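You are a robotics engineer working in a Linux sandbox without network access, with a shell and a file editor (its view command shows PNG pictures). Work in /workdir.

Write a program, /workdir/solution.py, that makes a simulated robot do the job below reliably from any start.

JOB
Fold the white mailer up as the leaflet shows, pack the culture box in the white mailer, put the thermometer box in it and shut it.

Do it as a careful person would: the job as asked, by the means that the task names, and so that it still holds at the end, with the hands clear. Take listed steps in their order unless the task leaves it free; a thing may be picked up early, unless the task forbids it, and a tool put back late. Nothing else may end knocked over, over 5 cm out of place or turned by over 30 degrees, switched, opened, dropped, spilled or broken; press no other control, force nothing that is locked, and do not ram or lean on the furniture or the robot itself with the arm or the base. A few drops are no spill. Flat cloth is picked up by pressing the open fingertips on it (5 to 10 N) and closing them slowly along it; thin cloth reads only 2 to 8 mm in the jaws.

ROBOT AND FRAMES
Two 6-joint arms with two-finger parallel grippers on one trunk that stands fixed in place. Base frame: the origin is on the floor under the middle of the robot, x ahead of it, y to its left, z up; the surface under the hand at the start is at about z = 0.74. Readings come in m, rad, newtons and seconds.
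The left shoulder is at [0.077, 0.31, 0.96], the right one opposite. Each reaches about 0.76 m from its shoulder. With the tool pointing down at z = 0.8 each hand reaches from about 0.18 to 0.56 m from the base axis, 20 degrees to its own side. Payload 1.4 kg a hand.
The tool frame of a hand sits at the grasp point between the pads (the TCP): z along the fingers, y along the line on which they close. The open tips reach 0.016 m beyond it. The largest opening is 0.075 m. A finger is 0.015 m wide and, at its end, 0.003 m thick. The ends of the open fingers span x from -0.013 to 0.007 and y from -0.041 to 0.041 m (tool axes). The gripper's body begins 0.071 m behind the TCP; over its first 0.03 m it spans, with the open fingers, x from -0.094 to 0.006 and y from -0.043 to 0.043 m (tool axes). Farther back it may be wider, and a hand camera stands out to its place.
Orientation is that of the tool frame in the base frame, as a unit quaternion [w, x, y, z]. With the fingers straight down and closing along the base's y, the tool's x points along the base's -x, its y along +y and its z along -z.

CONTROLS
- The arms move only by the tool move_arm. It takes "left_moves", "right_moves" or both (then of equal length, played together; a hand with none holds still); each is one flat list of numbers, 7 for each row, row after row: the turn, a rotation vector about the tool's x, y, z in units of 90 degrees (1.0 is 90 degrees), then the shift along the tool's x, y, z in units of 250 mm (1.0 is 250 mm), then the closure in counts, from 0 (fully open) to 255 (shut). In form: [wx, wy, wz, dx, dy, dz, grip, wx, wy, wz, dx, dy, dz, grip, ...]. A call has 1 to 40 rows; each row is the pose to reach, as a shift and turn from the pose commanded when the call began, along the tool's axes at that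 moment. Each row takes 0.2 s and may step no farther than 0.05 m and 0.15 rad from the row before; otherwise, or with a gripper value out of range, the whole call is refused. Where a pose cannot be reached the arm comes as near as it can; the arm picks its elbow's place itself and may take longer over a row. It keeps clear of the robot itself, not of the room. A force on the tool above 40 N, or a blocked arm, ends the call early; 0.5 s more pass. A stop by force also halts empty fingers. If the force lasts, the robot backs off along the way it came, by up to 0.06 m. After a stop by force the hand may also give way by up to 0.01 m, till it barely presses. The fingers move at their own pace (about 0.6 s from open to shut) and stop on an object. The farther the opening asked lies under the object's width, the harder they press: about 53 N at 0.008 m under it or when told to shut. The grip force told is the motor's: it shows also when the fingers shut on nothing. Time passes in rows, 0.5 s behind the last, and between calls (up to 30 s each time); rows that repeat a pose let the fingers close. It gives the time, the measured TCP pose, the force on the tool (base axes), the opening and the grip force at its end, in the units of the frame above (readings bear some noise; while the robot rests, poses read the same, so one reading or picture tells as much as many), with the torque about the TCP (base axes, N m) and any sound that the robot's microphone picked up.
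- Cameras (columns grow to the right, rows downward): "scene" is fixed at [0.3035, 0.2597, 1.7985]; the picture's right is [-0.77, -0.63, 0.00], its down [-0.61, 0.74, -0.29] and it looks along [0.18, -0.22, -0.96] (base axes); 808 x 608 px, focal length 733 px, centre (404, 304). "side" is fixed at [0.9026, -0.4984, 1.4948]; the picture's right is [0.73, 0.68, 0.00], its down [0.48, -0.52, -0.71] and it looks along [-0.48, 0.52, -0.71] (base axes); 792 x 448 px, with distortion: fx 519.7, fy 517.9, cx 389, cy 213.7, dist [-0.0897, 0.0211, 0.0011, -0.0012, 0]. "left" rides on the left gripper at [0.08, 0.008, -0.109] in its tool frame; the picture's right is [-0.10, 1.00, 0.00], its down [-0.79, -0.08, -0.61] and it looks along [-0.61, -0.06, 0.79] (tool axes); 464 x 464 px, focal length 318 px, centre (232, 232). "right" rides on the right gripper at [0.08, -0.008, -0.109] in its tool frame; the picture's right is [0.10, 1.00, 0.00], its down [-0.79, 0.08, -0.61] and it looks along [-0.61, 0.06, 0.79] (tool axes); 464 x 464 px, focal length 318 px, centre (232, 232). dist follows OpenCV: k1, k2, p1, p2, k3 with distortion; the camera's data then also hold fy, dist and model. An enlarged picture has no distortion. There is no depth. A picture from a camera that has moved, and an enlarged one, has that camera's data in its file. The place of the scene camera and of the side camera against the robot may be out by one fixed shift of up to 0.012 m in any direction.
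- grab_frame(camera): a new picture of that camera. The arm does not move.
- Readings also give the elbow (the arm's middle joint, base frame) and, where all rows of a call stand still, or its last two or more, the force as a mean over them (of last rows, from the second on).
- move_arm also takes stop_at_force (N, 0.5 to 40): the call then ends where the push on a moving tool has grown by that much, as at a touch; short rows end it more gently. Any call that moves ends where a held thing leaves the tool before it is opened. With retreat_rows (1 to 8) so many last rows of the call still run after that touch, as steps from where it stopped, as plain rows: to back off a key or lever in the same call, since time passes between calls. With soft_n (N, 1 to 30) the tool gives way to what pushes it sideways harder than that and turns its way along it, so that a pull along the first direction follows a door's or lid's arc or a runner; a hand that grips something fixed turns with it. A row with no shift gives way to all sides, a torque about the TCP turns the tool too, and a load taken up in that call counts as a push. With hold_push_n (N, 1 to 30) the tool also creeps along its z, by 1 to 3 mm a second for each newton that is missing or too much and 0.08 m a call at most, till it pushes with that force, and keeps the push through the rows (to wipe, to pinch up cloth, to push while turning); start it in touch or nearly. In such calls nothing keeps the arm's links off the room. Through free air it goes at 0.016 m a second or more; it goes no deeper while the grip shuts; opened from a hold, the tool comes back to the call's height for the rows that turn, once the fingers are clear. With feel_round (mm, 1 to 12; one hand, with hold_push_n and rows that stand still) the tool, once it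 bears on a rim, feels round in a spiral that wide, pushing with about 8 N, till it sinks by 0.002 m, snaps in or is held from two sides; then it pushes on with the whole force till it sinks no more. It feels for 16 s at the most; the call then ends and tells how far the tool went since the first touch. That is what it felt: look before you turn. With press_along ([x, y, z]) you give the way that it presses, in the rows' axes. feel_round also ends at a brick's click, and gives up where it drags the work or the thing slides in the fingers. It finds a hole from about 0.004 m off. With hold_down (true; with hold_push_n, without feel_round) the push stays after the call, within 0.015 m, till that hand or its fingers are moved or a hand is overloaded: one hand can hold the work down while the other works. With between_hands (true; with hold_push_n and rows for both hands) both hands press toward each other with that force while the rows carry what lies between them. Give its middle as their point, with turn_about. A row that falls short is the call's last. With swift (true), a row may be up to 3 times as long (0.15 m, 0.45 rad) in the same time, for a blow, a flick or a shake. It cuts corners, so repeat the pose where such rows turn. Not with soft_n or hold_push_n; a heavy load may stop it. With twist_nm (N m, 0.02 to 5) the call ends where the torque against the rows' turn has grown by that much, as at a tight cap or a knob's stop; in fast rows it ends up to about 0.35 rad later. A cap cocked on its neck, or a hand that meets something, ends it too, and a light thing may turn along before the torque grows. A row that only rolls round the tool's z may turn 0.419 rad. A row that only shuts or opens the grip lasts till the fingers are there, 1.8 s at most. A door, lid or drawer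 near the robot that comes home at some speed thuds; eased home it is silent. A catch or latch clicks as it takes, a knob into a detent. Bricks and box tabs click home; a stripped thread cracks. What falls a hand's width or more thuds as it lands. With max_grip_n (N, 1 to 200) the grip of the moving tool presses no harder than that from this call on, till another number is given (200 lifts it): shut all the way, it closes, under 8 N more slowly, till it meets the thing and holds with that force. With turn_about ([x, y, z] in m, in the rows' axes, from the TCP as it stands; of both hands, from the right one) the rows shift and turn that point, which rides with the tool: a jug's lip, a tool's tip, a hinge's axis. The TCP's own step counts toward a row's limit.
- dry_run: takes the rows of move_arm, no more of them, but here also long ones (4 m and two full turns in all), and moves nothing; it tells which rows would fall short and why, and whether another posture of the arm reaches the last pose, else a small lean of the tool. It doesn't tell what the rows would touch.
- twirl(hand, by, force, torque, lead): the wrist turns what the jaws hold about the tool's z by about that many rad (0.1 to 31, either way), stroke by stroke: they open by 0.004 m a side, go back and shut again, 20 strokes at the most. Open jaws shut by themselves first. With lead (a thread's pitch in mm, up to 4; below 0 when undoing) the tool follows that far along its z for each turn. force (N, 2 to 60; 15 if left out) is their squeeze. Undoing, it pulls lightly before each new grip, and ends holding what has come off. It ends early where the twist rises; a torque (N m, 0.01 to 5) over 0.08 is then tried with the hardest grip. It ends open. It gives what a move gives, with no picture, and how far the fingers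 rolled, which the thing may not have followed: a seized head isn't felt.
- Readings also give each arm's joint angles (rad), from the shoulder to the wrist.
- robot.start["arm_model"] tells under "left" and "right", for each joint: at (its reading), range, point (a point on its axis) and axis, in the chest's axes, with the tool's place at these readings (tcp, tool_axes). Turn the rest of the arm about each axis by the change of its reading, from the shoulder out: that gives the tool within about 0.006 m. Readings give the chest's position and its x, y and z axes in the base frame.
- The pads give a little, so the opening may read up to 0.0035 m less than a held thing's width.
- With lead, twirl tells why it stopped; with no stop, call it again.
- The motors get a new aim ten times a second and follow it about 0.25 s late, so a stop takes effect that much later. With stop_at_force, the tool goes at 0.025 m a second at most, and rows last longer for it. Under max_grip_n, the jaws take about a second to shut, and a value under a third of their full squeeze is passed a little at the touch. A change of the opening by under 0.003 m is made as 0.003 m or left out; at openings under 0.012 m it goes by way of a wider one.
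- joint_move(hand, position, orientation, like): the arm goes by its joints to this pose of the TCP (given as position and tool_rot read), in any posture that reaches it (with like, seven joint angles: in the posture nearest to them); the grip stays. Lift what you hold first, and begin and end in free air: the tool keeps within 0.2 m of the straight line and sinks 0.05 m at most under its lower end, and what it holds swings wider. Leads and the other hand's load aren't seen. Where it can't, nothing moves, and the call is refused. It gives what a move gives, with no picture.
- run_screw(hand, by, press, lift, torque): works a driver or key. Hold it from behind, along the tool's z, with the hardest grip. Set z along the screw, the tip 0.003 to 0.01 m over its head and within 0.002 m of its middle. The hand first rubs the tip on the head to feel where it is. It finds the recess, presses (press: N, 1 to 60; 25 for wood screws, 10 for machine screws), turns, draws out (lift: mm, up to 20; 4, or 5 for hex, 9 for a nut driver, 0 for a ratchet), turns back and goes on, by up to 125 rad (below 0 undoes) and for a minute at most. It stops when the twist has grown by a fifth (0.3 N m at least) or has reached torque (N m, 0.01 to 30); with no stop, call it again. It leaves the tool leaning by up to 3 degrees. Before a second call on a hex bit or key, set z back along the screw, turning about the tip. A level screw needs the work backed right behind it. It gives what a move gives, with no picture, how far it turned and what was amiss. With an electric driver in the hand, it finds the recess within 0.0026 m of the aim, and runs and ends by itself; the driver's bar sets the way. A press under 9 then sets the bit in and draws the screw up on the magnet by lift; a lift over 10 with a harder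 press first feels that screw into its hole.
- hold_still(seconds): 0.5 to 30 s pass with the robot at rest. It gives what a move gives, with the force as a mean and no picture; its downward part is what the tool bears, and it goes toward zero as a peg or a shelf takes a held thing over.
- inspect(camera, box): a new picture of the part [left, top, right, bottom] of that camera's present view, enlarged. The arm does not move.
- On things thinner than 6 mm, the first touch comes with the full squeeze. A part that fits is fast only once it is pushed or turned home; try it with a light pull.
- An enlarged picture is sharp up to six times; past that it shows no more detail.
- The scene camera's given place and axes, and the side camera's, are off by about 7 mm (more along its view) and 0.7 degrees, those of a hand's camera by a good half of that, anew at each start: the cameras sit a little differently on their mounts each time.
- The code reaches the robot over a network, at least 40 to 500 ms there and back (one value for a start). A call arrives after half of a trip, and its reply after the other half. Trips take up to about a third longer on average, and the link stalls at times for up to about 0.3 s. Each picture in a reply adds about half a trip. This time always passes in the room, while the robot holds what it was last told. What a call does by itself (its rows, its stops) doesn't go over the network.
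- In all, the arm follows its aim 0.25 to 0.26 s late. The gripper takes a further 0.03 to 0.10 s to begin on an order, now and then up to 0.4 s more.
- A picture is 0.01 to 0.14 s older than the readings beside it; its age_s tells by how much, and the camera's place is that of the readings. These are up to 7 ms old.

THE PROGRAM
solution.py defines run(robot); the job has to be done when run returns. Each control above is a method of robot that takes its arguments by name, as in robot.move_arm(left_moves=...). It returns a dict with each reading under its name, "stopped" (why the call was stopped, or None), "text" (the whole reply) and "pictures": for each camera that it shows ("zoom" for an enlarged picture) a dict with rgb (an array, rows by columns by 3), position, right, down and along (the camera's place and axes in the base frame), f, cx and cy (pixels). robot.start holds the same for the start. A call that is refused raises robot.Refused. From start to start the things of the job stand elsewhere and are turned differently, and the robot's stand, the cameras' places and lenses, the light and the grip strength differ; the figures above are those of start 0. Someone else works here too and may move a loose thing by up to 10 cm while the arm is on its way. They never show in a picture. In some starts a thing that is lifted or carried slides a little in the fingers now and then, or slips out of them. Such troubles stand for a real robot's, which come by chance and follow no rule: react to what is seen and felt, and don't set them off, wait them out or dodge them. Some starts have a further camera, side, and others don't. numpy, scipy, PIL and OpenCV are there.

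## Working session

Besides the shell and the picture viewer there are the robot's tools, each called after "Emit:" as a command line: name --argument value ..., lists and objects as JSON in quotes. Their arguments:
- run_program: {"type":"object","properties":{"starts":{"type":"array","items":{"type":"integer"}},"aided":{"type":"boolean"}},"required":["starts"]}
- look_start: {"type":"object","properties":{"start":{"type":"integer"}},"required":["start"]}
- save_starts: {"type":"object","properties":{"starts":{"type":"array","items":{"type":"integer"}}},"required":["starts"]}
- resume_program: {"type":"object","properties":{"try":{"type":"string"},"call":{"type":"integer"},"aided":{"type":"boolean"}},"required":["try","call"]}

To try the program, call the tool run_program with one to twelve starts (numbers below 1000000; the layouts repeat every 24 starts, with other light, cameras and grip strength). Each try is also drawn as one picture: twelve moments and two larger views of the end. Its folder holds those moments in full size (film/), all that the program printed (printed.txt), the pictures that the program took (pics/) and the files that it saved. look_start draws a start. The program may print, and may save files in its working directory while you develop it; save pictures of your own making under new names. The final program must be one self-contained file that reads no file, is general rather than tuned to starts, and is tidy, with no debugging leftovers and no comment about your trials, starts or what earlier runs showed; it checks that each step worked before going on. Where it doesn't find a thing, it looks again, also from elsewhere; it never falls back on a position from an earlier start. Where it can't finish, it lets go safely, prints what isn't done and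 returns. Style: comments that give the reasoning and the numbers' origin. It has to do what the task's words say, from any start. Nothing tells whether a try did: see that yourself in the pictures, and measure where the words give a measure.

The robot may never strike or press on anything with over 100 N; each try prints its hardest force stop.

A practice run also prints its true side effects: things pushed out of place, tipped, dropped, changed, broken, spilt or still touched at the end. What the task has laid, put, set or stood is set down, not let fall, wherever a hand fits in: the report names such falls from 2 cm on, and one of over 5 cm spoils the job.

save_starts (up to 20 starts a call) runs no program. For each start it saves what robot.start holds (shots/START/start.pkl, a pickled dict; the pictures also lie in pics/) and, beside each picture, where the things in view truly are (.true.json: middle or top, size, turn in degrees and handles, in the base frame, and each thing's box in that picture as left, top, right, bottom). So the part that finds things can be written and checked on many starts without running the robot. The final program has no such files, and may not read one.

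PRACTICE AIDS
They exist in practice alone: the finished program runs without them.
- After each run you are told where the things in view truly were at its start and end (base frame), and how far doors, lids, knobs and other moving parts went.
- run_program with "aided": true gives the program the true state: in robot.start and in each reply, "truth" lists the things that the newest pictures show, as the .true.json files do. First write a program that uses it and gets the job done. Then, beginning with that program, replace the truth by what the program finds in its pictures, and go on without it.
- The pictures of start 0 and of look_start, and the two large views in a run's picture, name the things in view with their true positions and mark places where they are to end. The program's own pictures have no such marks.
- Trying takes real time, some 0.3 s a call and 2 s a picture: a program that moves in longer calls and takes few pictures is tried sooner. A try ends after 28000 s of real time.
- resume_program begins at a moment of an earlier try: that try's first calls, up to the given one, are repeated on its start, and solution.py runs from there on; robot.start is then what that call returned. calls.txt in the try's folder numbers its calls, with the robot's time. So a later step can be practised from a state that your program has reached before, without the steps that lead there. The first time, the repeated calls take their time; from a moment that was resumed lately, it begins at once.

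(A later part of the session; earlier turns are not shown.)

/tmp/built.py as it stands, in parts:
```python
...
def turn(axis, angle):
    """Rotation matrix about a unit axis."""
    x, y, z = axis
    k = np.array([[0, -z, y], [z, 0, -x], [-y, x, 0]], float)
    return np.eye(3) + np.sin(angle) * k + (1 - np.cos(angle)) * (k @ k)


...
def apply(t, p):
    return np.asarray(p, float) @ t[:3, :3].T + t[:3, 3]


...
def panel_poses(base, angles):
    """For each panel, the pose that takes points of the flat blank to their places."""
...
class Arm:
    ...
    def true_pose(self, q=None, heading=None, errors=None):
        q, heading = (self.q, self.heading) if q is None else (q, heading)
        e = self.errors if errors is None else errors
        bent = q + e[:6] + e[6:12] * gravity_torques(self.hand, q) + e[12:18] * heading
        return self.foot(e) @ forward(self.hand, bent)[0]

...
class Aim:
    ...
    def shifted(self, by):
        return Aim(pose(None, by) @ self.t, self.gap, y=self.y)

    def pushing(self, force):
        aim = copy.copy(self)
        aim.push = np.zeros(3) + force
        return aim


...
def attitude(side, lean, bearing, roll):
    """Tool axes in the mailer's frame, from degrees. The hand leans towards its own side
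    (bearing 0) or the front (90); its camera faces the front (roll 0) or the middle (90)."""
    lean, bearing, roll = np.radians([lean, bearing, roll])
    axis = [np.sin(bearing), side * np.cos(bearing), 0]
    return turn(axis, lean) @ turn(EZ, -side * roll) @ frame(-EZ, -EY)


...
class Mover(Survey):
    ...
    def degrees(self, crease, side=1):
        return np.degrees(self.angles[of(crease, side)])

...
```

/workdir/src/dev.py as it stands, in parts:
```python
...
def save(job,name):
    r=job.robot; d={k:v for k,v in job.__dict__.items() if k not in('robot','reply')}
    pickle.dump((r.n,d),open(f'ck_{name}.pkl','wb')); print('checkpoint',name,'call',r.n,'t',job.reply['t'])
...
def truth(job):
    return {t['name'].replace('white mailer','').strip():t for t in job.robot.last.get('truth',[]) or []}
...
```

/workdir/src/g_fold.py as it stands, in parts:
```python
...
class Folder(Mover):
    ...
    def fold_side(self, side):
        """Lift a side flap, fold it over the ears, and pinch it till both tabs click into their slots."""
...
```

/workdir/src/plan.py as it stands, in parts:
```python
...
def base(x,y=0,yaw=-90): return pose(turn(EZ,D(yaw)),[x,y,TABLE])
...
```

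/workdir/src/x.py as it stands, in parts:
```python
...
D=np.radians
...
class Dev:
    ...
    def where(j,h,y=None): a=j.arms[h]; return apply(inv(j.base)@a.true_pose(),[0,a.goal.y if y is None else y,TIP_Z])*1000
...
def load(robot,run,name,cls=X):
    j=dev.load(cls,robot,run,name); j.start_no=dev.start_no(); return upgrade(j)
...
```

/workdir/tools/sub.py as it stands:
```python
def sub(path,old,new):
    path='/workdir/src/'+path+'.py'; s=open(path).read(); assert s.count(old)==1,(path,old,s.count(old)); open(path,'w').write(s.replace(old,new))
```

```bash
cd /workdir && cat src/d_rig.py src/x.py src/dev.py mkdev.sh
```

```text
from c_things import *


# ------------------------------------------------- where the hands truly are
def gravity_torques(hand, q):
    """Rough torques of the arm's own weight; they only serve to scale its sag."""
    t, pts, axes = forward(hand, q)
    masses = np.array([0, 1.4, 1.0, 0.45, 0.4, 0.6])
    centres = np.array([pts[0], (pts[1] + pts[2]) / 2, (pts[2] + pts[3]) / 2, (pts[3] + pts[4]) / 2, pts[5],
                        apply(t, [-0.044, 0, -0.09])])
    moments = np.cumsum((masses[:, None] * centres)[::-1], 0)[::-1] - np.cumsum(masses[::-1])[::-1, None] * pts
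    return -9.81 * (moments[:, 1] * axes[:, 0] - moments[:, 0] * axes[:, 1])


def beam_gap(t):
    """The robot refuses commands that put the open hand this near the beam under its shoulders (from dry_run)."""
    x, y, z = apply(t, HAND_BODY).T
    return (x[(z < 0.88) & (np.abs(y) < 0.44)] - 0.161).min(initial=1.0)


class Arm:
    """The readings come from the motors. What lies between them and the true tool pose is
    fitted at each start: the joints' zero errors, sag and play, and the place of the arm's foot."""

    # zero errors (rad), sag (rad / N m), play (rad), foot (rad, m): typical values and their spread
    MEAN = np.r_[np.zeros(6), [0, 7e-4, 5e-4, 9e-3, 0.012, 0], [-0.0023, -0.0012, -5e-4, -9e-4, -0.0025, -0.0013],
                 [0, -0.015, 0, 0, 0, 0]]
    SIGMA = np.r_[[0.02, 0.015, 0.02, 0.05, 0.04, 0.03], [1e-6, 5e-4, 1e-3, 5e-3, 8e-3, 1e-6], np.full(6, 8e-4),
                  [0.006, 0.01, 0.015, 0.025, 0.025, 0.005]]
    # How far a command has to lead each joint before friction lets it move (rad, and rad more for
    # each N m of its load), and how far it hangs under its command; all as read in free air.
    FRICTION = np.array([0.007, 0.01, 0.008, 0.02, 0.016, 0.0125])
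    LOAD_FRICTION = np.array([0, 0.002, 0.002, 0.007, 0, 0])
    DROOP = np.array([0, 0.003, 0.002, 0.0015, 0, 0])
    # The joints' stiffness (N m / rad), from the forces read while pressing on the table.
    STIFFNESS = np.array([70, 75, 70, 12, 10, 8])

    def __init__(self, hand):
        self.hand = hand
        self.errors = self.MEAN.copy()
        self.mount = None
        self.friction, self.droop = self.FRICTION.copy(), self.DROOP.copy()
        self.q = None
        self.heading = np.zeros(6)
        self.command = None
        self.goal = None
        self.lags = []
        self.opening = OPEN
        self.grip_limit = 200
        self.sent = None
        self.carrying = self.jolted = False

    def foot(self, errors):
        shoulder = pose(None, LINES[self.hand][0][0])
        return shoulder @ twist(errors[18:]) @ inv(shoulder)

    def true_pose(self, q=None, heading=None, errors=None):
        q, heading = (self.q, self.heading) if q is None else (q, heading)
        e = self.errors if errors is None else errors
        bent = q + e[:6] + e[6:12] * gravity_torques(self.hand, q) + e[12:18] * heading
        return self.foot(e) @ forward(self.hand, bent)[0]

    def motor_angles(self, t):
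        """Motor angles that put the tool truly at t (play aside), and their margin to the limits."""
        e = self.errors
        q, margin = inverse(self.hand, inv(self.foot(e)) @ t)
        q = q - e[:6] - e[6:12] * gravity_torques(self.hand, q)
        return q, min(margin, (q - Q_MIN).min(), (Q_MAX - q).min())

    def nearest_angles(self, aim):
        """The same for an aim. One that lies at the edge of the reach is tilted about its fingertip, by up
        to 15 degrees: about the line between the fingertips, or any way if they are shut."""
        best = self.motor_angles(aim.t)
        for angle in np.radians(np.arange(1, 16)):
            if best[1] > 0.03:
                break
            axes = [way * aim.t[:3, k] for k in ((1, 0) if aim.gap < 0.001 and not self.carrying else (1,)) for way in (1, -1)]
            best = max([best] + [self.motor_angles(about(aim.tip(), axis, angle) @ aim.t) for axis in axes], key=lambda b: b[1])
        return best

    def trunk_gap(self, t, q=None):
        """How far the open hand stays ahead of the trunk, which ends at x = 0.135, and of what the
        robot allows at these motor angles."""
        read = forward(self.hand, self.motor_angles(t)[0] if q is None else q)[0]
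        return min(apply(inv(self.foot(self.errors)) @ t, HAND_BODY)[:, 0].min() - 0.135, beam_gap(read))

    def ease(self, t):
        """The margin to the joints' limits or, if that is less, to the trunk; 0.01 m counts as 0.1 rad."""
        q, margin = self.motor_angles(t)
        return min(margin, 10 * self.trunk_gap(t, q) - 0.05)

    def load_friction(self, q):
        return self.LOAD_FRICTION * np.abs(gravity_torques(self.hand, q))

    def tip(self):
        """Where the fingertip that the hand works with truly is."""
        return apply(self.true_pose(), [0, self.goal.y, TIP_Z])

    def miss(self):
        return self.goal.tip() - self.tip()

    def shortfall(self):
        """The further force that would bring the fingertip from where it is to where it should be."""
        t, pts, axes = forward(self.hand, self.q)
        levers = np.cross(axes, apply(t, [0, self.goal.y, TIP_Z]) - pts)
        return np.linalg.solve(levers.T @ (levers / self.STIFFNESS[:, None]), self.miss())

    def calibrate(self, told_mount, fingers, views):
        """Fit the errors to camera poses that were measured on the blank."""
        def weight(information, floor):
            spread = np.linalg.inv(information + np.eye(6)) + np.diag(floor ** 2)
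            return np.linalg.cholesky(np.linalg.inv(spread)).T

        # What the model leaves unexplained is about 2 mrad and 0.5 mm.
        weights = [weight(v[3], np.array([0.002] * 3 + [0.0005] * 3)) for v in views]
        finger_weight = weight(fingers[1], np.array([0.002] * 3 + [0.0005] * 3))

        def misses(x):
            errors, mount = self.MEAN + x[:24] * self.SIGMA, told_mount @ twist(x[24:] * MOUNT_SIGMA)
            out = [x, finger_weight @ (x[24:] * MOUNT_SIGMA - fingers[0])]
            for (q, heading, seen, _), w in zip(views, weights):
                d = inv(seen) @ self.true_pose(q, heading, errors) @ mount
                out.append(w @ np.r_[rotvec(d[:3, :3]), d[:3, 3]])
            return np.concatenate(out)

        fit = least_squares(misses, np.zeros(30), loss="soft_l1", f_scale=2.5, max_nfev=25)
        self.errors = self.MEAN + fit.x[:24] * self.SIGMA
        self.mount = told_mount @ twist(fit.x[24:] * MOUNT_SIGMA)
        return np.sqrt(np.mean(fit.fun[36:] ** 2))


class Trouble(Exception):
    """A step went wrong; the text says how."""


def need(condition, otherwise):
    if not condition:
        raise Trouble(otherwise)


class Aim:
    """What a hand is to do at one moment: its true pose, its opening, and the force (base
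    axes) with which it pushes at a fingertip, which lies at this y of the tool."""

    def __init__(self, t, gap, push=0, y=0.0):
        self.t, self.gap, self.push, self.y = t, gap, np.zeros(3) + push, y

    def tip(self):
        return apply(self.t, [0, self.y, TIP_Z])

    def towards(self, other, s):
        """Part of the way to another aim; the fingertip goes straight."""
        y = self.y + s * (other.y - self.y)
        r = blend(self.t, other.t, s)[:3, :3]
        tip = self.tip() + s * (other.tip() - self.tip())
        return Aim(pose(r, tip - r @ [0, y, TIP_Z]), self.gap + s * (other.gap - self.gap),
                   self.push + s * (other.push - self.push), y)

    def shifted(self, by):
        return Aim(pose(None, by) @ self.t, self.gap, y=self.y)

    def pushing(self, force):
        aim = copy.copy(self)
        aim.push = np.zeros(3) + force
        return aim


def through(start, aims, step=0.012):
    """One aim for each row of 0.2 s: at most step (m), and 6 rad or 600 N for each metre of it."""
    path = []
    for b in aims:
        a = path[-1] if path else start
        d, turned = apart(a.t, b.t)
        n = int(max(d, turned / 6, np.linalg.norm(b.push - a.push) / 600, abs(b.gap - a.gap) / 2) / step) + 1
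        path += [a.towards(b, (i + 1) / n) for i in range(n)]
    return path


class Rig:
    """Both arms, driven along true poses with their errors and friction allowed for."""

    def __init__(self, robot):
        self.robot = robot
        self.arms = {hand: Arm(hand) for hand in HANDS}
        self.reply = None
        self.clicks = 0
        self.note(robot.start)
        for hand, arm in self.arms.items():
            arm.mount = inv(self.read_pose(hand)) @ Picture(robot.start["pictures"][hand]).told

    def read_pose(self, hand):
        w, x, y, z = self.reply[hand + "_tool_rot"]
        return pose(Rotation.from_quat([x, y, z, w]).as_matrix(), self.reply[hand + "_position"])

    def note(self, reply):
        self.reply = reply
        self.clicks += sum(line.count("click") for line in reply["text"].splitlines() if line.startswith("heard"))
        for hand, arm in self.arms.items():
            arm.q = np.array(reply[hand + "_joint angles"])[[0, 1, 3, 4, 5, 6]]
            arm.opening = reply[hand + "_gripper_width"]
        return reply

    def take_over(self, hand):
        """Rows count from the last command, which no reading tells: give one that is known."""
        arm = self.arms[hand]
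        t = forward(hand, arm.q)[0]
        x, y, z, w = Rotation.from_matrix(t[:3, :3]).as_quat()
        try:
            self.note(self.robot.joint_move(hand=hand, position=t[:3, 3].tolist(), orientation=[w, x, y, z],
                                            like=np.insert(arm.q, 2, 0).tolist()))
            arm.jolted = False
        except self.robot.Refused:
            # Close to the trunk this is refused; the reading has to do till the hand is in the open.
            arm.jolted = True
        arm.command = t
        self.resume(hand)

    def resume(self, hand):
        """Go on from where a hand truly is."""
        arm = self.arms[hand]
        arm.goal = Aim(arm.true_pose(), arm.goal.gap if arm.goal else OPEN)

    def commands(self, arm, path):
        """Joint commands for a path. The joints are springs with friction: each is led by its
        friction the way it moves, and by the twist that gives the wanted force."""
        mark, out = arm.nearest_angles(arm.goal)[0], []
        for aim in path:
            q, margin = arm.nearest_angles(aim)
            need(margin > -0.03, "the %s hand cannot reach %s" % (arm.hand, np.round(aim.tip(), 3)))
            # A joint turns round only once the path has gone back by more than the readings' grain.
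            moved = np.abs(q - mark) > np.where((q - mark) * arm.heading > 0, 0, 0.002)
            arm.heading = np.where(moved, np.sign(q - mark), arm.heading)
            mark = np.where(moved, q, mark)
            lead = arm.heading * (arm.friction + arm.load_friction(q) - arm.errors[12:18]) - arm.droop
            t, pts, axes = forward(arm.hand, q)
            lead += np.cross(axes, apply(t, [0, aim.y, TIP_Z]) - pts) @ aim.push / arm.STIFFNESS
            # A hard push puts the command well behind the hand, at times too near the trunk.
            t = forward(arm.hand, q + lead)[0]
            q = inverse(arm.hand, pose(None, -beam_gap(t) * EX) @ t)[0] if beam_gap(t) < 0 else q + lead
            out.append(np.r_[np.clip(q, Q_MIN + 0.002, Q_MAX - 0.002), aim.gap])
        arm.goal = path[-1]
        return out

    def follow(self, rest=1, **paths):
        """Move the named hands along their paths, together; rest more rows let them settle."""
        wanted = [self.commands(self.arms[hand], path) for hand, path in paths.items()]
        steps = [np.array([qs[min(k, len(qs) - 1)] for qs in wanted]) for k in range(max(map(len, wanted)) + rest)]
        while steps:
            steps = self.play(list(paths), steps)

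    def play(self, hands, steps):
        """One call of move_arm for the first of these joint commands; returns those still to do."""
        arms = [self.arms[hand] for hand in hands]
        last = np.array([np.r_[inverse(arm.hand, arm.command)[0], q[6]] for arm, q in zip(arms, steps[0])])
        rows = []
        for step in steps:
            # Rows are put in where a step would pass the robot's limits of 0.05 m and 0.15 rad.
            gaps = [apart(forward(hand, a)[0], forward(hand, b)[0]) for hand, a, b in zip(hands, last, step)]
            n = max(max(int(d / 0.046), int(a / 0.14)) for d, a in gaps) + 1
            rows += [last + (step - last) * (i + 1) / n for i in range(n)]
            last = step
        moves = {}
        for k, arm in enumerate(arms):
            numbers = []
            for row in rows[:40]:
                d = inv(arm.command) @ forward(arm.hand, row[k])[0]
                closure = round(255 * np.clip(1 - row[k, 6] / OPEN, 0, 1))
                numbers += [*(rotvec(d[:3, :3]) / (np.pi / 2)), *(d[:3, 3] / 0.25), closure]
            moves[arm.hand + "_moves"] = [float(v) for v in numbers]
        reply = self.note(self.robot.move_arm(**moves, max_grip_n=min(arm.grip_limit for arm in arms)))
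        for arm, sent in zip(arms, rows[:40][-1]):
            arm.command, arm.sent = forward(arm.hand, sent)[0], sent
        trouble = reply["stopped"] or next((key for key in reply if "out of reach" in key), None)
        if not trouble:
            return rows[40:]
        if "now the measured one" not in trouble:
            for hand in hands:
                self.take_over(hand)
            raise Trouble(trouble)
        # A stop leaves both hands with commands that are known only roughly.
        for hand, arm in self.arms.items():
            arm.command, arm.jolted = self.read_pose(hand), True
        row = re.search(r"row (\d+)", trouble)
        if "held thing" in trouble and row and not any(arm.carrying for arm in arms):
            # A flap that slides off a pad counts as a lost load, which it is not.
            for hand, arm in self.arms.items():
                if hand not in hands and arm.goal.push.any():
                    self.play([hand], [arm.sent[None]] * 2)
            return rows[int(row.group(1)):]
        for hand in HANDS:
            self.resume(hand)
        raise Trouble(trouble)

    def go(self, hand, *aims, step=0.012, rest=1):
        self.follow(rest, **{hand: through(self.arms[hand].goal, aims, step)})

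    def arrive(self, hand, *aims, step=0.012, within=0.0025):
        """Go through free air, and once or twice more if the fingertip ends too far off."""
        self.go(hand, *aims, step=step, rest=2)
        for _ in range(2):
            if np.linalg.norm(self.arms[hand].miss()) > within:
                self.resume(hand)
                self.go(hand, aims[-1], rest=2)

    def swing(self, hand, target, start=None, step=0.035):
        """A path to an aim that is straight in the joints, for long ways through free air."""
        arm = self.arms[hand]
        start = start or arm.goal
        a, b = arm.nearest_angles(start)[0], arm.nearest_angles(target)[0]
< truncated 26 characters >(b - a).max() / (3 * step)), int(apart(start.t, target.t)[0] / step)) + 1
        return [Aim(arm.true_pose(a + (b - a) * (i + 1) / n, 0), target.gap) for i in range(n - 1)] + [target]

    def learn_friction(self, hand):
        """After a move through free air, each joint trails its command by its friction and droop."""
        arm = self.arms[hand]
        arm.lags.append((arm.heading, inverse(hand, arm.command)[0] - arm.q - arm.heading * arm.load_friction(arm.q)))
        headings, lags = (np.array(v) for v in zip(*arm.lags))
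        for i in range(6):
            rows = np.r_[np.c_[headings[:, i], -np.ones(len(lags))], np.eye(2)]
            arm.friction[i], arm.droop[i] = np.linalg.pinv(rows) @ np.r_[lags[:, i], arm.FRICTION[i], arm.DROOP[i]]

    def hand_picture(self, hand):
        arm = self.arms[hand]
        pic = Picture(self.robot.grab_frame(camera=hand)["pictures"][hand])
        pic.pose = arm.true_pose() @ arm.mount
        pic.hide([apply(arm.true_pose(), p) for p in hand_parts(arm.opening)[:9]] + self.body(OTHER[hand]), 6)
        return pic

    def body(self, hand):
        """Convex pieces that cover a hand and its arm."""
        arm = self.arms[hand]
        t = arm.true_pose()
        _, pts, axes = forward(hand, arm.q)
        # The fifth joint's motor stands out ahead of the wrist.
        pts[5] += 0.07 * SIDE[hand] * axes[4]
        pts = apply(arm.foot(arm.errors), pts)
        ball = 0.05 * np.concatenate([np.eye(3), -np.eye(3), box_corners(*[(-0.577, 0.577)] * 3)])
        links = [np.concatenate([pts[i] + ball, pts[j] + ball]) for i, j in ((1, 2), (2, 3), (3, 5), (4, 5))]
        return [apply(t, p) for p in hand_parts(arm.opening)] + links
"""experiment helpers (M frame in mm)"""
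from l_job import *
import dev, clear, sys, pickle
def short(k): return k if isinstance(k,str) else {'front ear':'fe','back ear':'be'}.get(k[0],k[0][0])+'RL'[k[1]<0]
D=np.radians
NAME={'front':'front wall','back':'back wall','lid':'lid','tuck':'tuck flap'}
for s_,w_ in ((1,'right'),(-1,'left')):
    NAME.update({('outer',s_):w_+' outer wall',('top',s_):w_+' wall top',('inner',s_):w_+' inner wall',('front ear',s_):w_+' front ear',('back ear',s_):w_+' back ear',('wing',s_):w_+' lid wing'})
def caller():
    f=sys._getframe(2)
    while f.f_code.co_name in('follow','go','arrive','travel','sweep'): f=f.f_back
    return f.f_code.co_name+str(f.f_lineno)
class Dev:
    cams=('scene',); quiet=False; fake=False; clicks=0; low=[]
    def trace_calibration(j,hand,views,misfit): print(hand,len(views),'views',round(misfit,2))
    def where(j,h,y=None): a=j.arms[h]; return apply(inv(j.base)@a.true_pose(),[0,a.goal.y if y is None else y,TIP_Z])*1000
    def rep(j,h,label,y=None): j.fake or j.quiet or print(label,h[0],j.where(h,y),'miss',j.where(h,y)-apply(inv(j.base),j.arms[h].goal.tip())*1000,'F',j.base[:3,:3].T@np.array(j.reply[h+'_force']),'w',round(j.reply[h+'_gripper_width']*1000,1),j.reply[h+'_grip_force'])
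    def snap(j,label,cams=('side',),**k): dev.snap(j,label,cams=cams,**k)
    watch=(); verbose=False
    def trace(j,h,axes):
        if j.fake or not j.watch or not j.verbose: return
        a=j.arms[h]; print('   ',j.ang(*j.watch),'push',axes.T@a.goal.push,'miss',1000*axes.T@(apply(a.true_pose(),[0,a.goal.y,TIP_Z])-a.goal.tip()),'F',-axes.T@j.reply[h+'_force'])
    def true_angles(j):
        T=dev.truth(j); return {k:D(T[n]['now']) for k,n in NAME.items() if n in T and 'now' in T[n]}
    def pictures(j): j._pics=super().pictures(); return j._pics
    def look(j,*searches,label=None,**kw):
        label=label or sys._getframe(1).f_code.co_name+str(sys._getframe(1).f_lineno)
        if j.fake: return j.flush(label)
        b0,A0,G0=j.base,dict(j.angles),dict(j.give); T={}
        try: shape=super().look(*searches,**kw)
        finally:
            pics=j._pics; del j._pics
            for r in j.robot.recent[-3:]: T.update({t['name'].replace('white mailer','').strip():t for t in r.get('truth') or []})
            TA={k:D(T[n]['now']) for k,n in NAME.items() if n in T and 'now' in T[n]}
            j.robot.npic+=1; pickle.dump((label,[dev.pack(p) for p in pics],b0,A0,G0,searches,kw,TA),open(f'look_{j.robot.npic:03d}.pkl','wb'))
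            ims=[cv2.resize(p.rgb[...,::-1],(int(464*p.rgb.shape[1]/p.rgb.shape[0]),464),interpolation=cv2.INTER_AREA) for p in pics]; im=np.hstack(ims); cv2.putText(im,label,(8,30),0,1,(0,255,255),2); cv2.imwrite(f'look_{j.robot.npic:03d}.jpg',im)
        d=inv(b0)@j.base
        print('look',j.robot.npic,f'| {shape.share():.2f} moved {d[0,3]*1000:.0f},{d[1,3]*1000:.0f},{np.degrees(d[1,0]):.1f}',' '.join(short(k)+f'={np.degrees(v):.0f}'+(f'({np.degrees(TA[k]):.0f}!)' if abs(TA.get(k,v)-v)>D(3) else '') for k,v in j.angles.items() if j.give[k]>.05 and abs(v-j.told.get(k,0))>D(2) or abs(TA.get(k,v)-v)>D(3)))
        j.told=dict(j.angles)
        return shape
    told={}
    def trace_box(j,name,pic,cam,t,length,share,was=None):
        T=[x for x in j.robot.last.get('truth') or [] if x['name']==name]; im=pic.rgb[...,::-1].copy(); s=f'{name[:5]} {cam} {length*1000:.0f} {share:.2f}'
        if t is not None:
            for p in box_outline(pic,name,t,j.panels())[1]: cv2.circle(im,tuple(np.round(p).astype(int)),1,(255,0,0),-1)
            if was is not None: d=inv(was)@t; s+=f' slid {d[:3,3]*1000} tilt {np.degrees(rotvec(d[:3,:3])[1]):.0f}'
            else: s+=f' at {t[0,3]:.3f},{t[1,3]:.3f},{np.degrees(heading_of(t)):.0f} M{apply(inv(j.base),t[:3,3])[:2]*1000}'
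        cv2.putText(im,s[:22],(8,30),0,.8,(0,255,255),2); j.robot.npic+=1; cv2.imwrite(f'box_{j.robot.npic:03d}.jpg',im)
        if not j.quiet or share<.85: print('  box',j.robot.npic,s)
    def spot(j,*a): return j.fake or super().spot(*a)
    def hand_picture(j,h): return None if j.fake else super().hand_picture(h)
    def held_pose(j,n,h,held): return held if j.fake else super().held_pose(n,h,held)
    def find_blank(j):
        pic=super().find_blank(); e=j.__dict__.pop('expected',None); p,h=flat(j.base[:3,3]),flat(j.base[:3,0])
        if e: print(f'  push {e[3][0]} k{e[4]} {e[5]*1000:.0f}/{e[2]} -> {p.real:.3f},{p.imag:.3f},{np.degrees(np.angle(h)):.1f} err {(p-e[0]).real*1000:.0f},{(p-e[0]).imag*1000:.0f},{np.degrees(np.angle(h/e[1])):.1f}')
        return pic
    use_truth=True; near={}; tips=False
    def flush(j,label=''):
        print('--',label,'; '.join(f'{k[0]}={v[0]*1000:.0f}({v[1]} {v[2]} {v[3]})' for k,v in j.near.items() if j.tips or not k[1])); j.near.clear()
    def peek(j,label=''):
        if j.fake: return j.flush(label)
        j.snap(label,j.cams,r=.22)
        for h in HANDS:
            if 0<np.linalg.norm(j.arms[h].goal.push)<15: j.rep(h,'    ')
    def ang(j,*names):
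        if j.fake: return ''
        T=dev.truth(j); m=T.get('')
        return ' '.join(f"{''.join(w[0] for w in n.split())}={T[n]['now'] if n in T else '?'}" for n in names)+(f" @{m['centre'][0]},{m['centre'][1]},{m['yaw']:.0f}" if m else '')
    def follow(j,rest=1,**paths):
        n=max(len(p) for p in paths.values()); worst=(9,); near={}; reach=(9,)
        for k in list(range(0,n,1 if j.fake else 3))+[n-1]:
            a={h:(paths[h][min(k,len(paths[h])-1)] if h in paths else j.arms[h].goal) for h in HANDS}
            worst=min(worst,clear.hands(j.arms['left'],a['left'].t,a['left'].gap,j.arms['right'],a['right'].t,a['right'].gap)+(k,))
            for h in paths:
                worst=min(worst,clear.trunk(j.arms[h],a[h].t,a[h].gap)+(k,)); reach=min(reach,(j.arms[h].motor_angles(a[h].t)[1],h,k))
            if j.fake:
                A=next((x.angles for x in a.values() if hasattr(x,'angles')),j.angles)
                for h in HANDS:
                    if h in paths or A is not j.angles:
                        for name,(d,part) in [*clear.mailer(a[h].t,a[h].gap,j.base,A,True).items(),*[(n,(d,l.upper())) for n,(d,l) in clear.links(j.arms[h],a[h].t,j.base,A).items()]]:
                            key=h[0]+':'+clear.nm(name)+'*'*part.isupper()
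                            if d<near.get(key,(.005,))[0]: near[key]=(d,part,k,' '.join(f'{short(c)}{np.degrees(a):.0f}' for c,a in A.items() if abs(a-j.angles.get(c,0))>.01))
        who=j.robot.n+1 if not j.fake else __import__('sys')._getframe(0).f_code.co_name and caller()
        if worst[0]<0.005: print('!! clearance',round(worst[0]*1000),worst[1:],'of',n,'call',who)
        if reach[0]<(.15 if j.fake else 0.05): print('!! reach',round(reach[0],2),reach[1:],'of',n,'call',who)
        if not j.fake: return super().follow(rest,**paths)
        for h,p in paths.items():
            for aim in p:
                w=apply(inv(j.base)@aim.t,clear.shape(round(aim.gap*1000))[0][::7]); j.low.append(w[w[:,2]<.03])
        for k,v in near.items():
            key=(k,'tip' in v[1])
            if v[0]<j.near.get(key,(9,))[0]: j.near[key]=(v[0],v[1],who,v[3])
        j.rows+=n+rest+3
        for h,p in paths.items():
            arm=j.arms[h]; arm.goal=p[-1].towards(p[-1],0); arm.q=arm.motor_angles(arm.goal.t)[0]; arm.opening=max(arm.goal.gap,abs(arm.goal.y)/.522)
            j.reply[h+'_grip_force']=10 if .001<arm.goal.gap<.066 else 0
_through=through
def through_dev(start,aims,step=0.012):
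    path=[]; last=start
    for b in aims:
        seg=_through(last,[b],step); A=getattr(last,'angles',None) or getattr(b,'angles',None); last=b
        if hasattr(b,'angles'):
            for i,x in enumerate(seg): x.angles={k:A.get(k,0)+(v-A.get(k,0))*(i+1)/len(seg) for k,v in b.angles.items()}
        path+=seg
    return path
for m_ in ('d_rig','f_moves','g_fold','h_lid','j_pack','k_push'): sys.modules[m_].through=through_dev
class X(Dev,Job): pass
def upgrade(j):
    for a in j.arms.values():
        a.__dict__={**Arm(a.hand).__dict__,**a.__dict__}
        if a.friction[1]>.018: a.friction=a.friction-[0,.017,.01,.003,0,0]; a.lags=[]
    if not hasattr(j,'give'): j.give={k:LOOSE if abs(v)>.05 else FIRM for k,v in j.angles.items()}
    for k,v in dict(white={},boxes={},packed=[],table=None,grip=None).items(): j.__dict__.setdefault(k,v)
    return j
def load(robot,run,name,cls=X):
    j=dev.load(cls,robot,run,name); j.start_no=dev.start_no(); return upgrade(j)
def offline(run,name,cls=X):
    import pickle,glob
    n,d=pickle.load(open(glob.glob(f'/workdir/runs/{run}*/ck_{name}.pkl')[0],'rb')); j=cls.__new__(cls); j.__dict__.update(d); return upgrade(j)
def fake(x=.39,y=0,yaw=-90,**A):
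    from plan import ang
    j=offline('022','survey'); j.fake=True; j.rows=0; j.reply={**{h+'_grip_force':0 for h in HANDS},**{h+'_force':[0,0,25] for h in HANDS}}; j.base=pose(turn(EZ,D(yaw)),[x,y,TABLE]); j.angles={**dict.fromkeys(CREASES,0.),**ang(**A)}
    j.give={k:LOOSE if abs(v)>.05 else FIRM for k,v in j.angles.items()}
    for s,h in HAND_AT.items():
        a=j.arms[h]; a.errors=Arm.MEAN.copy(); a.errors[18:]=0; a.goal=j.ready(s); a.q=a.motor_angles(a.goal.t)[0]
    return j
KEYS=['survey','laid','walls','ears','sides','cult','therm','flaps','shut']
def stages(j,first=None,last='shut'):
    """run the stages after checkpoint `first` up to `last`, saving checkpoints"""
    import time,traceback
    j.__dict__.setdefault('shut',False); a=KEYS.index(first)+1 if first in KEYS else KEYS.index(first[1:]) if first else 0
    for key,(name,stage) in list(zip(KEYS,j.stages()))[a:KEYS.index(last)+1]:
        try: stage()
        except (Trouble,j.robot.Refused) as t:
            print('STOPPED in',name,':',t,[f'{f.name}:{f.lineno}' for f in traceback.extract_tb(t.__traceback__)][1:]); j.let_go(); return False
        dev.save(j,key)
    return True
def fresh(robot):
    j=X(dev.Proxy(robot)); j.start_no=dev.start_no(); return j
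"""Development harness: counts calls, checkpoints, truth logging, labelled snapshots."""
import pickle, os, glob, re, numpy as np, cv2
np.set_printoptions(precision=1,suppress=True,linewidth=200)
class Proxy:
    def __init__(s,robot,n=0): s._r=robot; s.n=n; s.start=robot.start; s.Refused=robot.Refused; s.last=robot.start; s.npic=0; s.recent=[]
    def __getattr__(s,k):
        f=getattr(s._r,k)
        def call(**a):
            s.n+=1; r=f(**a); s.last=r; s.recent=s.recent[-3:]+[r]
            if r.get('stopped'): print('call',s.n,'STOPPED',r['stopped'])
            extra=[l for l in r['text'].split('\n') if not re.match(r'(t:|stops so far|stopped in|(left|right) joints allow|(left|right)_[a-z_ ]+:|chest|taken|[\d.]+ times)',l)]
            if extra: print('call',s.n,'TEXT',extra)
            return r
        return call
def save(job,name):
    r=job.robot; d={k:v for k,v in job.__dict__.items() if k not in('robot','reply')}
    pickle.dump((r.n,d),open(f'ck_{name}.pkl','wb')); print('checkpoint',name,'call',r.n,'t',job.reply['t'])
def load(cls,robot,run,name):
    n,d=pickle.load(open(glob.glob(f'/workdir/runs/{run}*start{start_no()}/ck_{name}.pkl')[0],'rb'))
    job=cls.__new__(cls); job.__dict__.update(d); job.robot=Proxy(robot,n); job.reply=robot.start
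    return job
def truth(job):
    return {t['name'].replace('white mailer','').strip():t for t in job.robot.last.get('truth',[]) or []}
def angles(job,label=''):
    T=truth(job); m=T.get('')
    print(label,'|',(m['centre'],m['yaw'],m['tilt']) if m else None,' '.join(f"{''.join(w[0] for w in n.split())+('k' if n=='tuck flap' else '')}={t['now']:.0f}" for n,t in sorted(T.items()) if 'now' in t and abs(t['now'])>0.6))
def snap(job,label,centre=None,r=0.2,cams=('side',)):
    from c_see import Picture, apply, box_corners
    c=job.base[:3,3]+[0,0,0.04] if centre is None else np.array(centre)
    for cam in cams:
        if cam in('left','right'): im=job.robot.grab_frame(camera=cam)['pictures'][cam]['rgb']
        else:
            if cam=='side': d=pickle.load(open(f"/workdir/shots/{job.start_no}/start.pkl",'rb'))['pictures']['side']; p=Picture(d)
            else: p=job.scene
            u=p.project(c); k=r*p.f/np.linalg.norm(p.pose[:3,3]-c); h,w=p.hidden.shape
            b=[max(0,u[0]-k),max(0,u[1]-k*h/w),min(w,u[0]+k),min(h,u[1]+k*h/w)]
            im=job.robot.inspect(camera=cam,box=[int(v) for v in b])['pictures']['zoom']['rgb']
        im=im[...,::-1].copy(); cv2.putText(im,label,(8,30),0,1,(0,255,255),2)
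        job.robot.npic+=1; cv2.imwrite(f'snap_{job.robot.npic:03d}.jpg',im)
    angles(job,label)
def start_no(): return int(re.search(r'start(\d+)',os.getcwd()).group(1))
def pack(p):
    import copy; q=copy.copy(p); q.rgb=cv2.imencode('.png',p.rgb)[1]; q.hidden=cv2.imencode('.png',p.hidden)[1]; q.blue=None; return q
def unpack(q):
    q.rgb=cv2.imdecode(q.rgb,-1); q.hidden=cv2.imdecode(q.hidden,-1); q.blue=cv2.GaussianBlur(q.rgb[...,2].astype(np.float32),(0,0),.7); return q
#!/bin/bash
# mkdev.sh                 -> whole chain ; mkdev.sh RUN CK [LAST] -> resume
if [ -z "$1" ] || [ "$1" = - ]; then body="stages(fresh(robot),None,'${2:-shut}')"; else body="stages(load(robot,'$1','$2'),'$2','${3:-shut}')"; fi
printf "import sys; sys.path.insert(0,'/workdir/src')\nfrom x import *\ndef run(robot):\n    $body\n" > /workdir/solution.py
```

```bash
cd /workdir && cat src/b_model.py src/h_lid.py; cat runs/075_start4/printed.txt | cut -c1-220 | tail -60
```

```text
from a_base import *


# -------------------------------------------------------------- the mailer
# Mailer frame: origin in the middle of the floor panel's underside, x along the
# floor, y towards the lid. The outline (mm) was traced from a rectified picture
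# of the blank. Each panel is a stiff plate; its crease lies at half thickness.
BOARD = 0.003
FRONT_Y, SIDE_X, WALL = 0.0615, 0.1033, 0.063


def both_halves(half):
    """A polygon that is symmetric about x = 0, from its half at x > 0."""
    return half + [(-x, y) for x, y in reversed(half)]


def make_panels():
    """name: (parent, point on the crease, crease axis, outline), all in the flat blank."""
    notch = [(11.1, -124.7), (9.8, -119.4), (5.9, -115.4), (1.5, -114.0)]
    table = {
        "floor": (None, (0, 0), EX, both_halves([(103.3, -61.5), (103.3, 61.5)])),
        "front": ("floor", (0, -61.5), -EX, both_halves(notch[::-1] + [(101, -124.7), (101, -61.5)])),
        "back": ("floor", (0, 61.5), EX, both_halves([(101, 61.5), (101, 125.5)])),
        "lid": ("back", (0, 124.5), EX, both_halves([(93, 124.5), (93, 245.5)])),
        "tuck": ("lid", (0, 244.1), EX, both_halves(
            [(87.6, 244.1), (87.7, 280), (86, 288.4), (81.3, 295.3), (74.2, 300.1), (66, 302)])),
    }
    ear = [(100, 65.1), (154, 65.1), (157.9, 69), (157.9, 106.8), (133, 120.6), (100, 122.6)]
    tab = [(234.9, 20.3), (238, 22.5), (238, 42.3), (234.9, 44.6), (234.9, 55.9), (173, 58.7)]
    wing = [(92.2, 128.2), (101.5, 129.3), (110.3, 133.4), (119.3, 140.3), (128.9, 150.7),
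            (146.6, 178.5), (146.5, 219), (92.2, 238.6)]
    outer = [(103.3, 61.5), (109.7, 63.2), (167.5, 63.2)]
    for s in (1, -1):
        for name, parent, x, outline in [
                ("outer", "floor", 103.3, outer + [(x, -y) for x, y in outer[::-1]]),
                ("top", ("outer", s), 166.3, [(166.3, 58.7), (173, 58.7), (173, -58.7), (166.3, -58.7)]),
                ("inner", ("top", s), 173.0, tab + [(x, -y) for x, y in tab[::-1]]),
                ("front ear", "front", 100.0, [(x, -y) for x, y in ear]),
                ("back ear", "back", 100.0, ear),
                ("wing", "lid", 92.2, wing)]:
            table[name, s] = (parent, (s * x, 0), -s * EY, [(s * x, y) for x, y in outline])
    panels = {}
    for name, (parent, point, axis, outline) in table.items():
        outline = np.array(outline, float) / 1000
        after = np.roll(outline, -1, 0)
        if np.sum(outline[:, 0] * after[:, 1] - outline[:, 1] * after[:, 0]) < 0:
            outline = outline[::-1]
        panels[name] = (parent, np.array([point[0] / 1000, point[1] / 1000, BOARD / 2]), axis, outline)
    return panels


PANELS = make_panels()
CREASES = [name for name in PANELS if name != "floor"]
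SLOTS = [np.array([(x - 2.3, y + 13), (x + 2.3, y + 13), (x + 2.3, y - 13), (x - 2.3, y - 13)]) / 1000
         for x in (-97.2, 97.2) for y in (-32.5, 32.5)]


def panel_poses(base, angles):
    """For each panel, the pose that takes points of the flat blank to their places."""
    poses = {"floor": base}
    for name in CREASES:
        parent, point, axis, _ = PANELS[name]
        a = angles.get(name, 0.0)
        poses[name] = poses[parent] @ about(point, axis, a) if a else poses[parent]
    return poses


def panel_corners(base, angles):
    return [apply(t, np.pad(PANELS[name][3], ((0, 0), (0, 1)))) for name, t in panel_poses(base, angles).items()]


def inside(outline, pts):
    """Which of the points (..., 2) lie inside a polygon."""
    x, y = pts[..., 0], pts[..., 1]
    result = np.zeros(x.shape, bool)
    for (x0, y0), (x1, y1) in zip(outline, np.roll(outline, -1, 0)):
        if y0 != y1:
            result ^= ((y0 > y) != (y1 > y)) & (x < x0 + (y - y0) * (x1 - x0) / (y1 - y0))
    return result


def along_outline(outline, step):
    """Evenly spread points on a polygon, with the outward normals."""
    pts, normals = [], []
    for a, b in zip(outline, np.roll(outline, -1, 0)):
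        length = np.linalg.norm(b - a)
        if length < 0.004:
            continue
        n = max(1, int(round(length / step)))
        pts += [a + (b - a) * (i + 0.5) / n for i in range(n)]
        normals += [np.array([b[1] - a[1], a[0] - b[0]]) / length] * n
    return np.array(pts), np.array(normals)


def blank_outline(step):
    """Points and outward normals on the rim of the flat blank's upper face, slots included."""
    found = [along_outline(p[3], step) for p in PANELS.values()] + [along_outline(s, step) for s in SLOTS]
    pts, normals = (np.concatenate(c) for c in zip(*found))
    free = np.ones(len(pts), bool)
    for p in PANELS.values():
        free &= ~inside(p[3], pts + 0.0035 * normals)
    for s in SLOTS:
        free |= inside(s, pts + 0.0035 * normals)
    pts, normals = pts[free], normals[free]
    return np.c_[pts, np.full(len(pts), BOARD)], np.c_[normals, np.zeros(len(pts))]


# --------------------------------------------------------------- the hands
TIP_Z, OPEN = 0.016, 0.075


def box_corners(xs, ys, zs):
    return np.array([(x, y, z) for x in xs for y in ys for z in zs], float)


def hand_parts(opening):
    """Convex pieces of a hand (tool frame), measured in pictures of it from three sides."""
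    h = 500 * opening
    parts = []
    for s in (1, -1):
        # A finger is a wedge: (x from, x to, z, thickness) in mm.
        cuts = [(-6, 6.5, 16, 3), (-26, 6.5, -7, 7.5), (-66, 7, -42, 18), (-97, 7, -64, 24), (-97, 7, -73, 24)]
        for pair in zip(cuts, cuts[1:]):
            parts.append(np.concatenate([box_corners((a, b), (s * h, s * (h + t)), (z,)) for a, b, z, t in pair]))
    parts.append(box_corners((-98, 8), (-max(49, h + 24), max(49, h + 24)), (-96, -71)))
    parts.append(box_corners((-92, -12), (-32, 32), (-150, -96)))
    parts.append(box_corners((-78, -10), (-38, 38), (-215, -150)))
    parts.append(box_corners((-14, 80), (-14, 14), (-128, -114)))
    parts.append(box_corners((72, 108), (-22, 22), (-140, -104)))
    return [p / 1000 for p in parts]


HAND_BODY = np.concatenate(hand_parts(OPEN))
from g_fold import *


class Closer(Folder):
    """Steps 6 and 7 of the leaflet."""

    def fold_tuck(self):
        """The left hand clamps lid and back wall at their crease; the right one bends the tuck."""
        posture = (73, 0, -90)
        around = self.at(-1, (77, 56, 101), posture, 44)
        self.travel(-1, self.backed(around, 90))
        self.arrive("left", around, step=0.016)
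        self.go("left", self.at(-1, (77, 61.5, 101), posture), rest=3)
        need(0.0005 < self.arms["left"].opening < 0.012 or self.fake, "the left hand has missed the lid")
        self.base = self.base @ pose(None, (self.tip_at("left")[1] - FRONT_Y) * EY)
        self.expect("lid", 1, 0)
        rest = self.degrees("tuck")
        place, posture = (-12, 291, -4), (42, 0, -90)
        keys = [(rest - 22, place, (55, 6, -90), 0, 0), (rest, place, (55, 6, -90), 0, 1)] + onward(
            [(18, place, (54, 14, -90), 0, 5), (30, place, (52, 14, -90), 12, 5), (55, place, (46, 0, -90), 48, 5),
             (90, (-12, 288, -2), posture, 58, 5), (122, (-12, 284, -1), posture, 50, 5)], rest)
        aims = self.arc(1, "tuck", ["tuck"], keys, 1)
        self.travel(1, aims[0].shifted(self.base[:3, :3] @ (0.14, 0, 0.01)))
        self.go("right", aims[0], step=0.02, rest=0)
        self.sweep(1, aims, 4, "left")
        keys = [keys[-1], keys[-2][:4] + (1.5,), (55, (-12, 288, -8), (46, 0, -90), 50, 0)]
        self.follow(0, right=through(self.arms["right"].goal, self.arc(1, "tuck", ["tuck"], keys, 1), 0.016),
                    left=[self.arms["left"].goal.pushing(0)])
        self.expect("tuck", 1, 66)
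        self.leave(1, 20)
        self.go("left", around, rest=1)
        self.leave(-1, 90)

    def fold_wing(self, side):
        """One finger pushes a wing in; then the hand pinches it flat against the lid."""
        hand, posture = HAND_AT[side], (70, 0, -90)
        self.hold_front(-side)
        rest = self.degrees("wing", side)
        keys = [(rest - 22, (130, 164, -3), posture, 75, 0), (rest, (129, 164, -3), posture, 75, 1.5)] + onward(
            [(60, (127, 164, -2), posture, 75, 3.5), (100, (126, 164, -1), posture, 60, 4),
             (125, (123, 164, 0), posture, 34, 2), (150, (120, 164, 0), posture, 21, 0)], rest)
        aims = self.arc(side, "wing", ["wing"], keys, 1)
        self.travel(side, self.backed(aims[0], 50))
        self.go(hand, aims[0])
        self.sweep(side, aims, 2)
        self.go(hand, self.at(side, (66, 58, 104), posture), rest=3)
        keys = [(172, (120, 164, 0), posture, 9, 0), (125, (123, 164, 0), posture, 40, 0),
                (95, (126, 164, -2), posture, 56, 0), (70, (126, 164, -12), posture, 62, 0)]
        self.go(hand, *self.arc(side, "wing", ["wing"], keys, 1), step=0.016, rest=0)
        self.expect("wing", side, 90)
        self.leave(side, 40)
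        self.leave_front(-side)

    def over_corner(self, lid, along, tuck=None, down=0, bend=0, push=0, lift=0, tilt=0):
        """The right hand's rear fingertip on the lid, along mm from its hinge, and the front one
        on the tuck, down mm from its crease; without tuck, the fingers are open. push and bend
        are the two tips' forces, square to the board."""
        angles = {**self.angles, "lid": np.radians(lid), **({"tuck": np.radians(tuck)} if tuck else {})}
        poses = panel_poses(np.eye(4), angles)
        rear = 1000 * apply(poses["lid"], np.array([-5, 124.5 + along, -lift]) / 1000)
        span = turn(EX, np.radians(tilt)) @ (-78.3 * EY)
        if tuck:
            span = 1000 * apply(poses["tuck"], np.array([-5, 244.1 + down, 0]) / 1000) - rear
        posture = turn(EX, np.arctan2(-span[2], -span[1])) @ attitude(1, 27, 0, -90)
        force = push * poses["lid"][:3, 2] + bend * poses["tuck"][:3, 2]
        aim = self.at(1, rear, posture, np.linalg.norm(span) / 1.044, -1, force)
        aim.angles, aim.axes = angles, self.base[:3, :3] @ poses["lid"][:3, :3]
        return aim

    def shut_lid(self):
        """The tuck clears the front wall only when bent past square, so the right hand pinches
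        it round the lid's edge till it is inside. The left hand holds the mailer down."""
        brace = self.at(-1, (101, -3, 67), (29, 0, 35))
        self.travel(-1, self.backed(brace, 50))
        self.arrive("left", self.backed(brace, 8))
        self.go("left", brace, brace.pushing(self.base[:3, :3] @ (3.5, 0, -24)), step=0.008)
        lid, tuck = min(self.degrees("lid"), 40), self.degrees("tuck")
        start = self.over_corner(lid, 96, lift=10, tilt=min(0, 20 - lid) * 0.7)
        self.travel(1, self.backed(start, 70))
        self.go("right", start)
        self.sweep(1, [self.over_corner(a, 96, push=min(2.2, 0.12 * (a - lid)), tilt=min(0, 20 - a) * 0.7)
                       for a in np.linspace(lid, 40, int((40 - lid) / 8) + 1)], 1.5)
        self.arms["right"].grip_limit = 14
        self.sweep(1, [self.over_corner(*key) for key in [
            (40, 94, tuck - 12, 38, 0, 1.5), (40, 92, tuck, 38, 0.5, 1), (40, 90, max(tuck, 82), 38, 2, 0.2),
            (41, 88, max(tuck, 95), 38, 3.2, 0.4), (42, 86, 106, 38, 4.2, 1), (46, 86, 114, 37, 5, 1.8),
            (53, 86, 114, 37, 5, 2.2), (59, 86, 114, 36, 5, 2.4), (64, 86, 113, 35, 5, 2.4), (69, 87, 110, 33, 4.8, 2.4)]], 3)
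        self.peek("tuck in")
        self.arms["right"].grip_limit = 200
        self.expect("tuck", 1, 96)
        self.sweep(1, [self.over_corner(70, 90, 90, 22, 0, 2.5)] + [
            self.over_corner(a, along, push=push) for a, along, push in [(72, 94, 3), (78, 98, 3.5), (84, 100, 4), (90, 102, 5)]], 4)
        self.go("right", self.over_corner(90, 102, push=10))
        self.rep("right", "pressed")
        self.go("right", self.over_corner(90, 102), self.over_corner(90, 102, lift=25), step=0.006)
        self.expect("lid", 1, 90)
        self.expect("tuck", 1, 90)
        self.leave(1, 40)
        self.leave(-1, 40)
holding r [ 52. -63.  19.] miss [ 4.  -1.5 -3. ] F [ 1.4 -3.3 24.5] w 2.3 54.8
look 1 | 0.92 moved -1,-0,-0.1 back=84
rolled r [170.6  -7.2   4.7] miss [ 3.6 -2.2  1.7] F [ 0.3 -1.2 25.3] w 60.4 7.7
look 2 | 0.92 moved 2,0,0.0 iR=14
checkpoint cracked call 411 t 799.8
holding l [-52.7 -65.3  18.5] miss [-4.7 -3.8 -3.5] F [ 0.1 -2.2 24.4] w 2.3 54.8
    row=3.2 rwt=2.7 riw=18.6 @0.369,-0.001,-87 push [0.  0.  0.4] miss [ 3.1  2.1 -0.1] F [-1.3 -1.9  2.6]
    row=7.4 rwt=6.0 riw=24.2 @0.369,-0.001,-87 push [-1.1  0.1  0.4] miss [2.5 2.8 0.4] F [-2.1 -2.4  2.7]
    row=10.6 rwt=9.1 riw=29.4 @0.369,-0.001,-87 push [-2.   0.1  0.5] miss [ 1.4  3.  -2.2] F [-1.2 -2.4  3.4]
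    row=19.3 rwt=10.1 riw=30.6 @0.369,-0.001,-87 push [-2.  -0.1  0.9] miss [-1.7 -1.6 -2.4] F [-0.9 -2.   3.2]
    row=31.5 rwt=10.0 riw=29.8 @0.369,-0.001,-87 push [-1.7  0.   1.3] miss [-0.6 -1.  -0.4] F [-0.7 -1.5  3.3]
    row=42.5 rwt=9.6 riw=28.9 @0.369,-0.001,-87 push [-1.6  0.1  1.4] miss [-1.3 -0.5 -1.6] F [-0.3 -2.3  2.5]
    row=58.0 rwt=6.4 riw=22.9 @0.369,-0.001,-87 push [-1.4  0.1  1.8] miss [-0.8 -0.6 -2.1] F [ 1.5 -2.6  3. ]
    row=74.0 rwt=4.9 riw=20.6 @0.369,-0.001,-87 push [-1.7  0.4  2.7] miss [-2.5 -2.8 -0.6] F [ 0.5 -2.   1.2]
    row=89.4 rwt=2.7 riw=16.8 @0.369,-0.001,-87 push [-1.5  0.6  3.1] miss [-5.7 -3.3  1.1] F [-0.4 -0.1  2. ]
    row=90.9 rwt=13.7 riw=23.2 @0.37,-0.001,-86 push [0.5 0.4 6. ] miss [-3.9 -1.7 -1.4] F [0.8 5.2 9.7]
    row=91.0 rwt=19.1 riw=25.4 @0.37,0.0,-86 push [0.8 0.7 7.2] miss [-4.9 -1.6 -1.9] F [ 1.8 -1.5  8.1]
    row=91.0 rwt=39.8 riw=26.9 @0.37,0.0,-86 push [1.3 0.8 8.3] miss [-3.7 -0.7 -1.2] F [ 3.4 -0.7  8.7]
    row=91.0 rwt=54.0 riw=26.3 @0.37,0.0,-86 push [1.5 0.7 8.3] miss [-5.3 -0.8 -1. ] F [3.9 1.9 7.1]
    row=91.0 rwt=67.0 riw=26.1 @0.37,0.0,-86 push [1.7 0.6 8.1] miss [-5.6 -0.3 -2.1] F [5.3 2.1 8.2]
    row=90.9 rwt=72.7 riw=29.4 @0.37,0.0,-86 push [1.8 0.6 7.9] miss [-6.9 -0.2 -3.5] F [11.1  4.8 12.3]
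    row=90.4 rwt=70.2 riw=63.6 @0.37,0.0,-86 push [1.5 0.6 4.3] miss [-1.9  4.4  0.3] F [3.3 1.6 4.5]
    row=89.1 rwt=72.3 riw=66.4 @0.37,0.0,-86 push [1.7 0.2 3.2] miss [-0.3  1.3  3.6] F [1.8 1.8 1.3]
    row=88.7 rwt=72.5 riw=66.3 @0.37,0.0,-86 push [ 0.8 -0.3  2.4] miss [-0.1  1.8  3.2] F [1.5 0.3 2.8]
pinched r [ 99.5 -14.8  28.3] miss [-0.5  3.2  3.3] F [-2.1  1.6 -2. ] w 8.4 54.8
look 3 | 0.88 moved 0,-2,-0.3 oR=51 tR=44(41!) iR=69(64!)
```

```bash
cd /workdir && cat tools/sub.py; cp tools/*.py /tmp/ 2>/dev/null; python - <<'E'
import sys; sys.path.insert(0,'/workdir/tools')
from sub import sub
sub('g_fold','''        # A hard pinch drags the tabs over the floor to their slots; a light one, slid down, lets them in.
''','''        self.latch_side(side)

    def latch_side(self, side):
        hand = HAND_AT[side]
        arm = self.arms[hand]
        # A hard pinch drags the tabs over the floor to their slots; a light one, slid down, lets them in.
''')
E
cat > solution.py <<'E'
import sys; sys.path.insert(0,'/workdir/src')
from x import *
def tab(j,label,side=1):
    T=dev.truth(j); w='right' if side>0 else 'left'
    try: o,t,i=[T[w+n]['now'] for n in(' outer wall',' wall top',' inner wall')]
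    except KeyError: print(label,'no truth'); return
    p=panel_poses(np.eye(4),{('outer',1):D(o),('top',1):D(t),('inner',1):D(i)})[('inner',1)]
    h=HAND_AT[side]; r=(inv(j.base)@j.arms[h].true_pose())[:3,1]
    print(label,o,t,i,'tab',1000*apply(p,[.238,0,.0015])[[0,2]],'tip',j.where(h,0),'tilt',round(np.degrees(r[2]/r[0]),1),'F',j.base[:3,:3].T@np.array(j.reply[h+'_force']),'w',round(j.reply[h+'_gripper_width']*1000,1),j.reply[h+'_grip_force'],'clicks',j.clicks)
class Y(X):
    def latch_side(j,side):
        dev.save(j,'over'); hand=HAND_AT[side]; arm=j.arms[hand]
        tab(j,'over')
        shut=j.at(side,(100,-18,25),(26,90,0))
        arm.grip_limit=200
        j.go(hand,shut.pushing(3*EZ),rest=4); tab(j,'pinched')
        arm.grip_limit=10
        j.go(hand,shut,rest=3); tab(j,'eased')
        for tilt in (4,8):
            r=turn(EY,-side*D(tilt))@attitude(side,26,90,0)
            a=j.at(side,(100+.3*tilt,-18,25),r)
            arm.grip_limit=10; j.go(hand,a,rest=3); tab(j,f'tilt{tilt}')
            arm.grip_limit=200; j.go(hand,a.pushing(3*EZ),rest=3); tab(j,f'hard{tilt}')
            arm.grip_limit=10; j.go(hand,a,rest=3); tab(j,f'eased{tilt}')
            j.go(hand,a.shifted(-.003*EZ).pushing(-13*EZ),step=.008); tab(j,f'slid{tilt}')
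            if j.clicks>=2: break
def run(robot):
    j=load(robot,'075','cracked',Y); j.fold_side(1)
E
```

```text
def sub(path,old,new):
    path='/workdir/src/'+path+'.py'; s=open(path).read(); assert s.count(old)==1,(path,old,s.count(old)); open(path,'w').write(s.replace(old,new))
```

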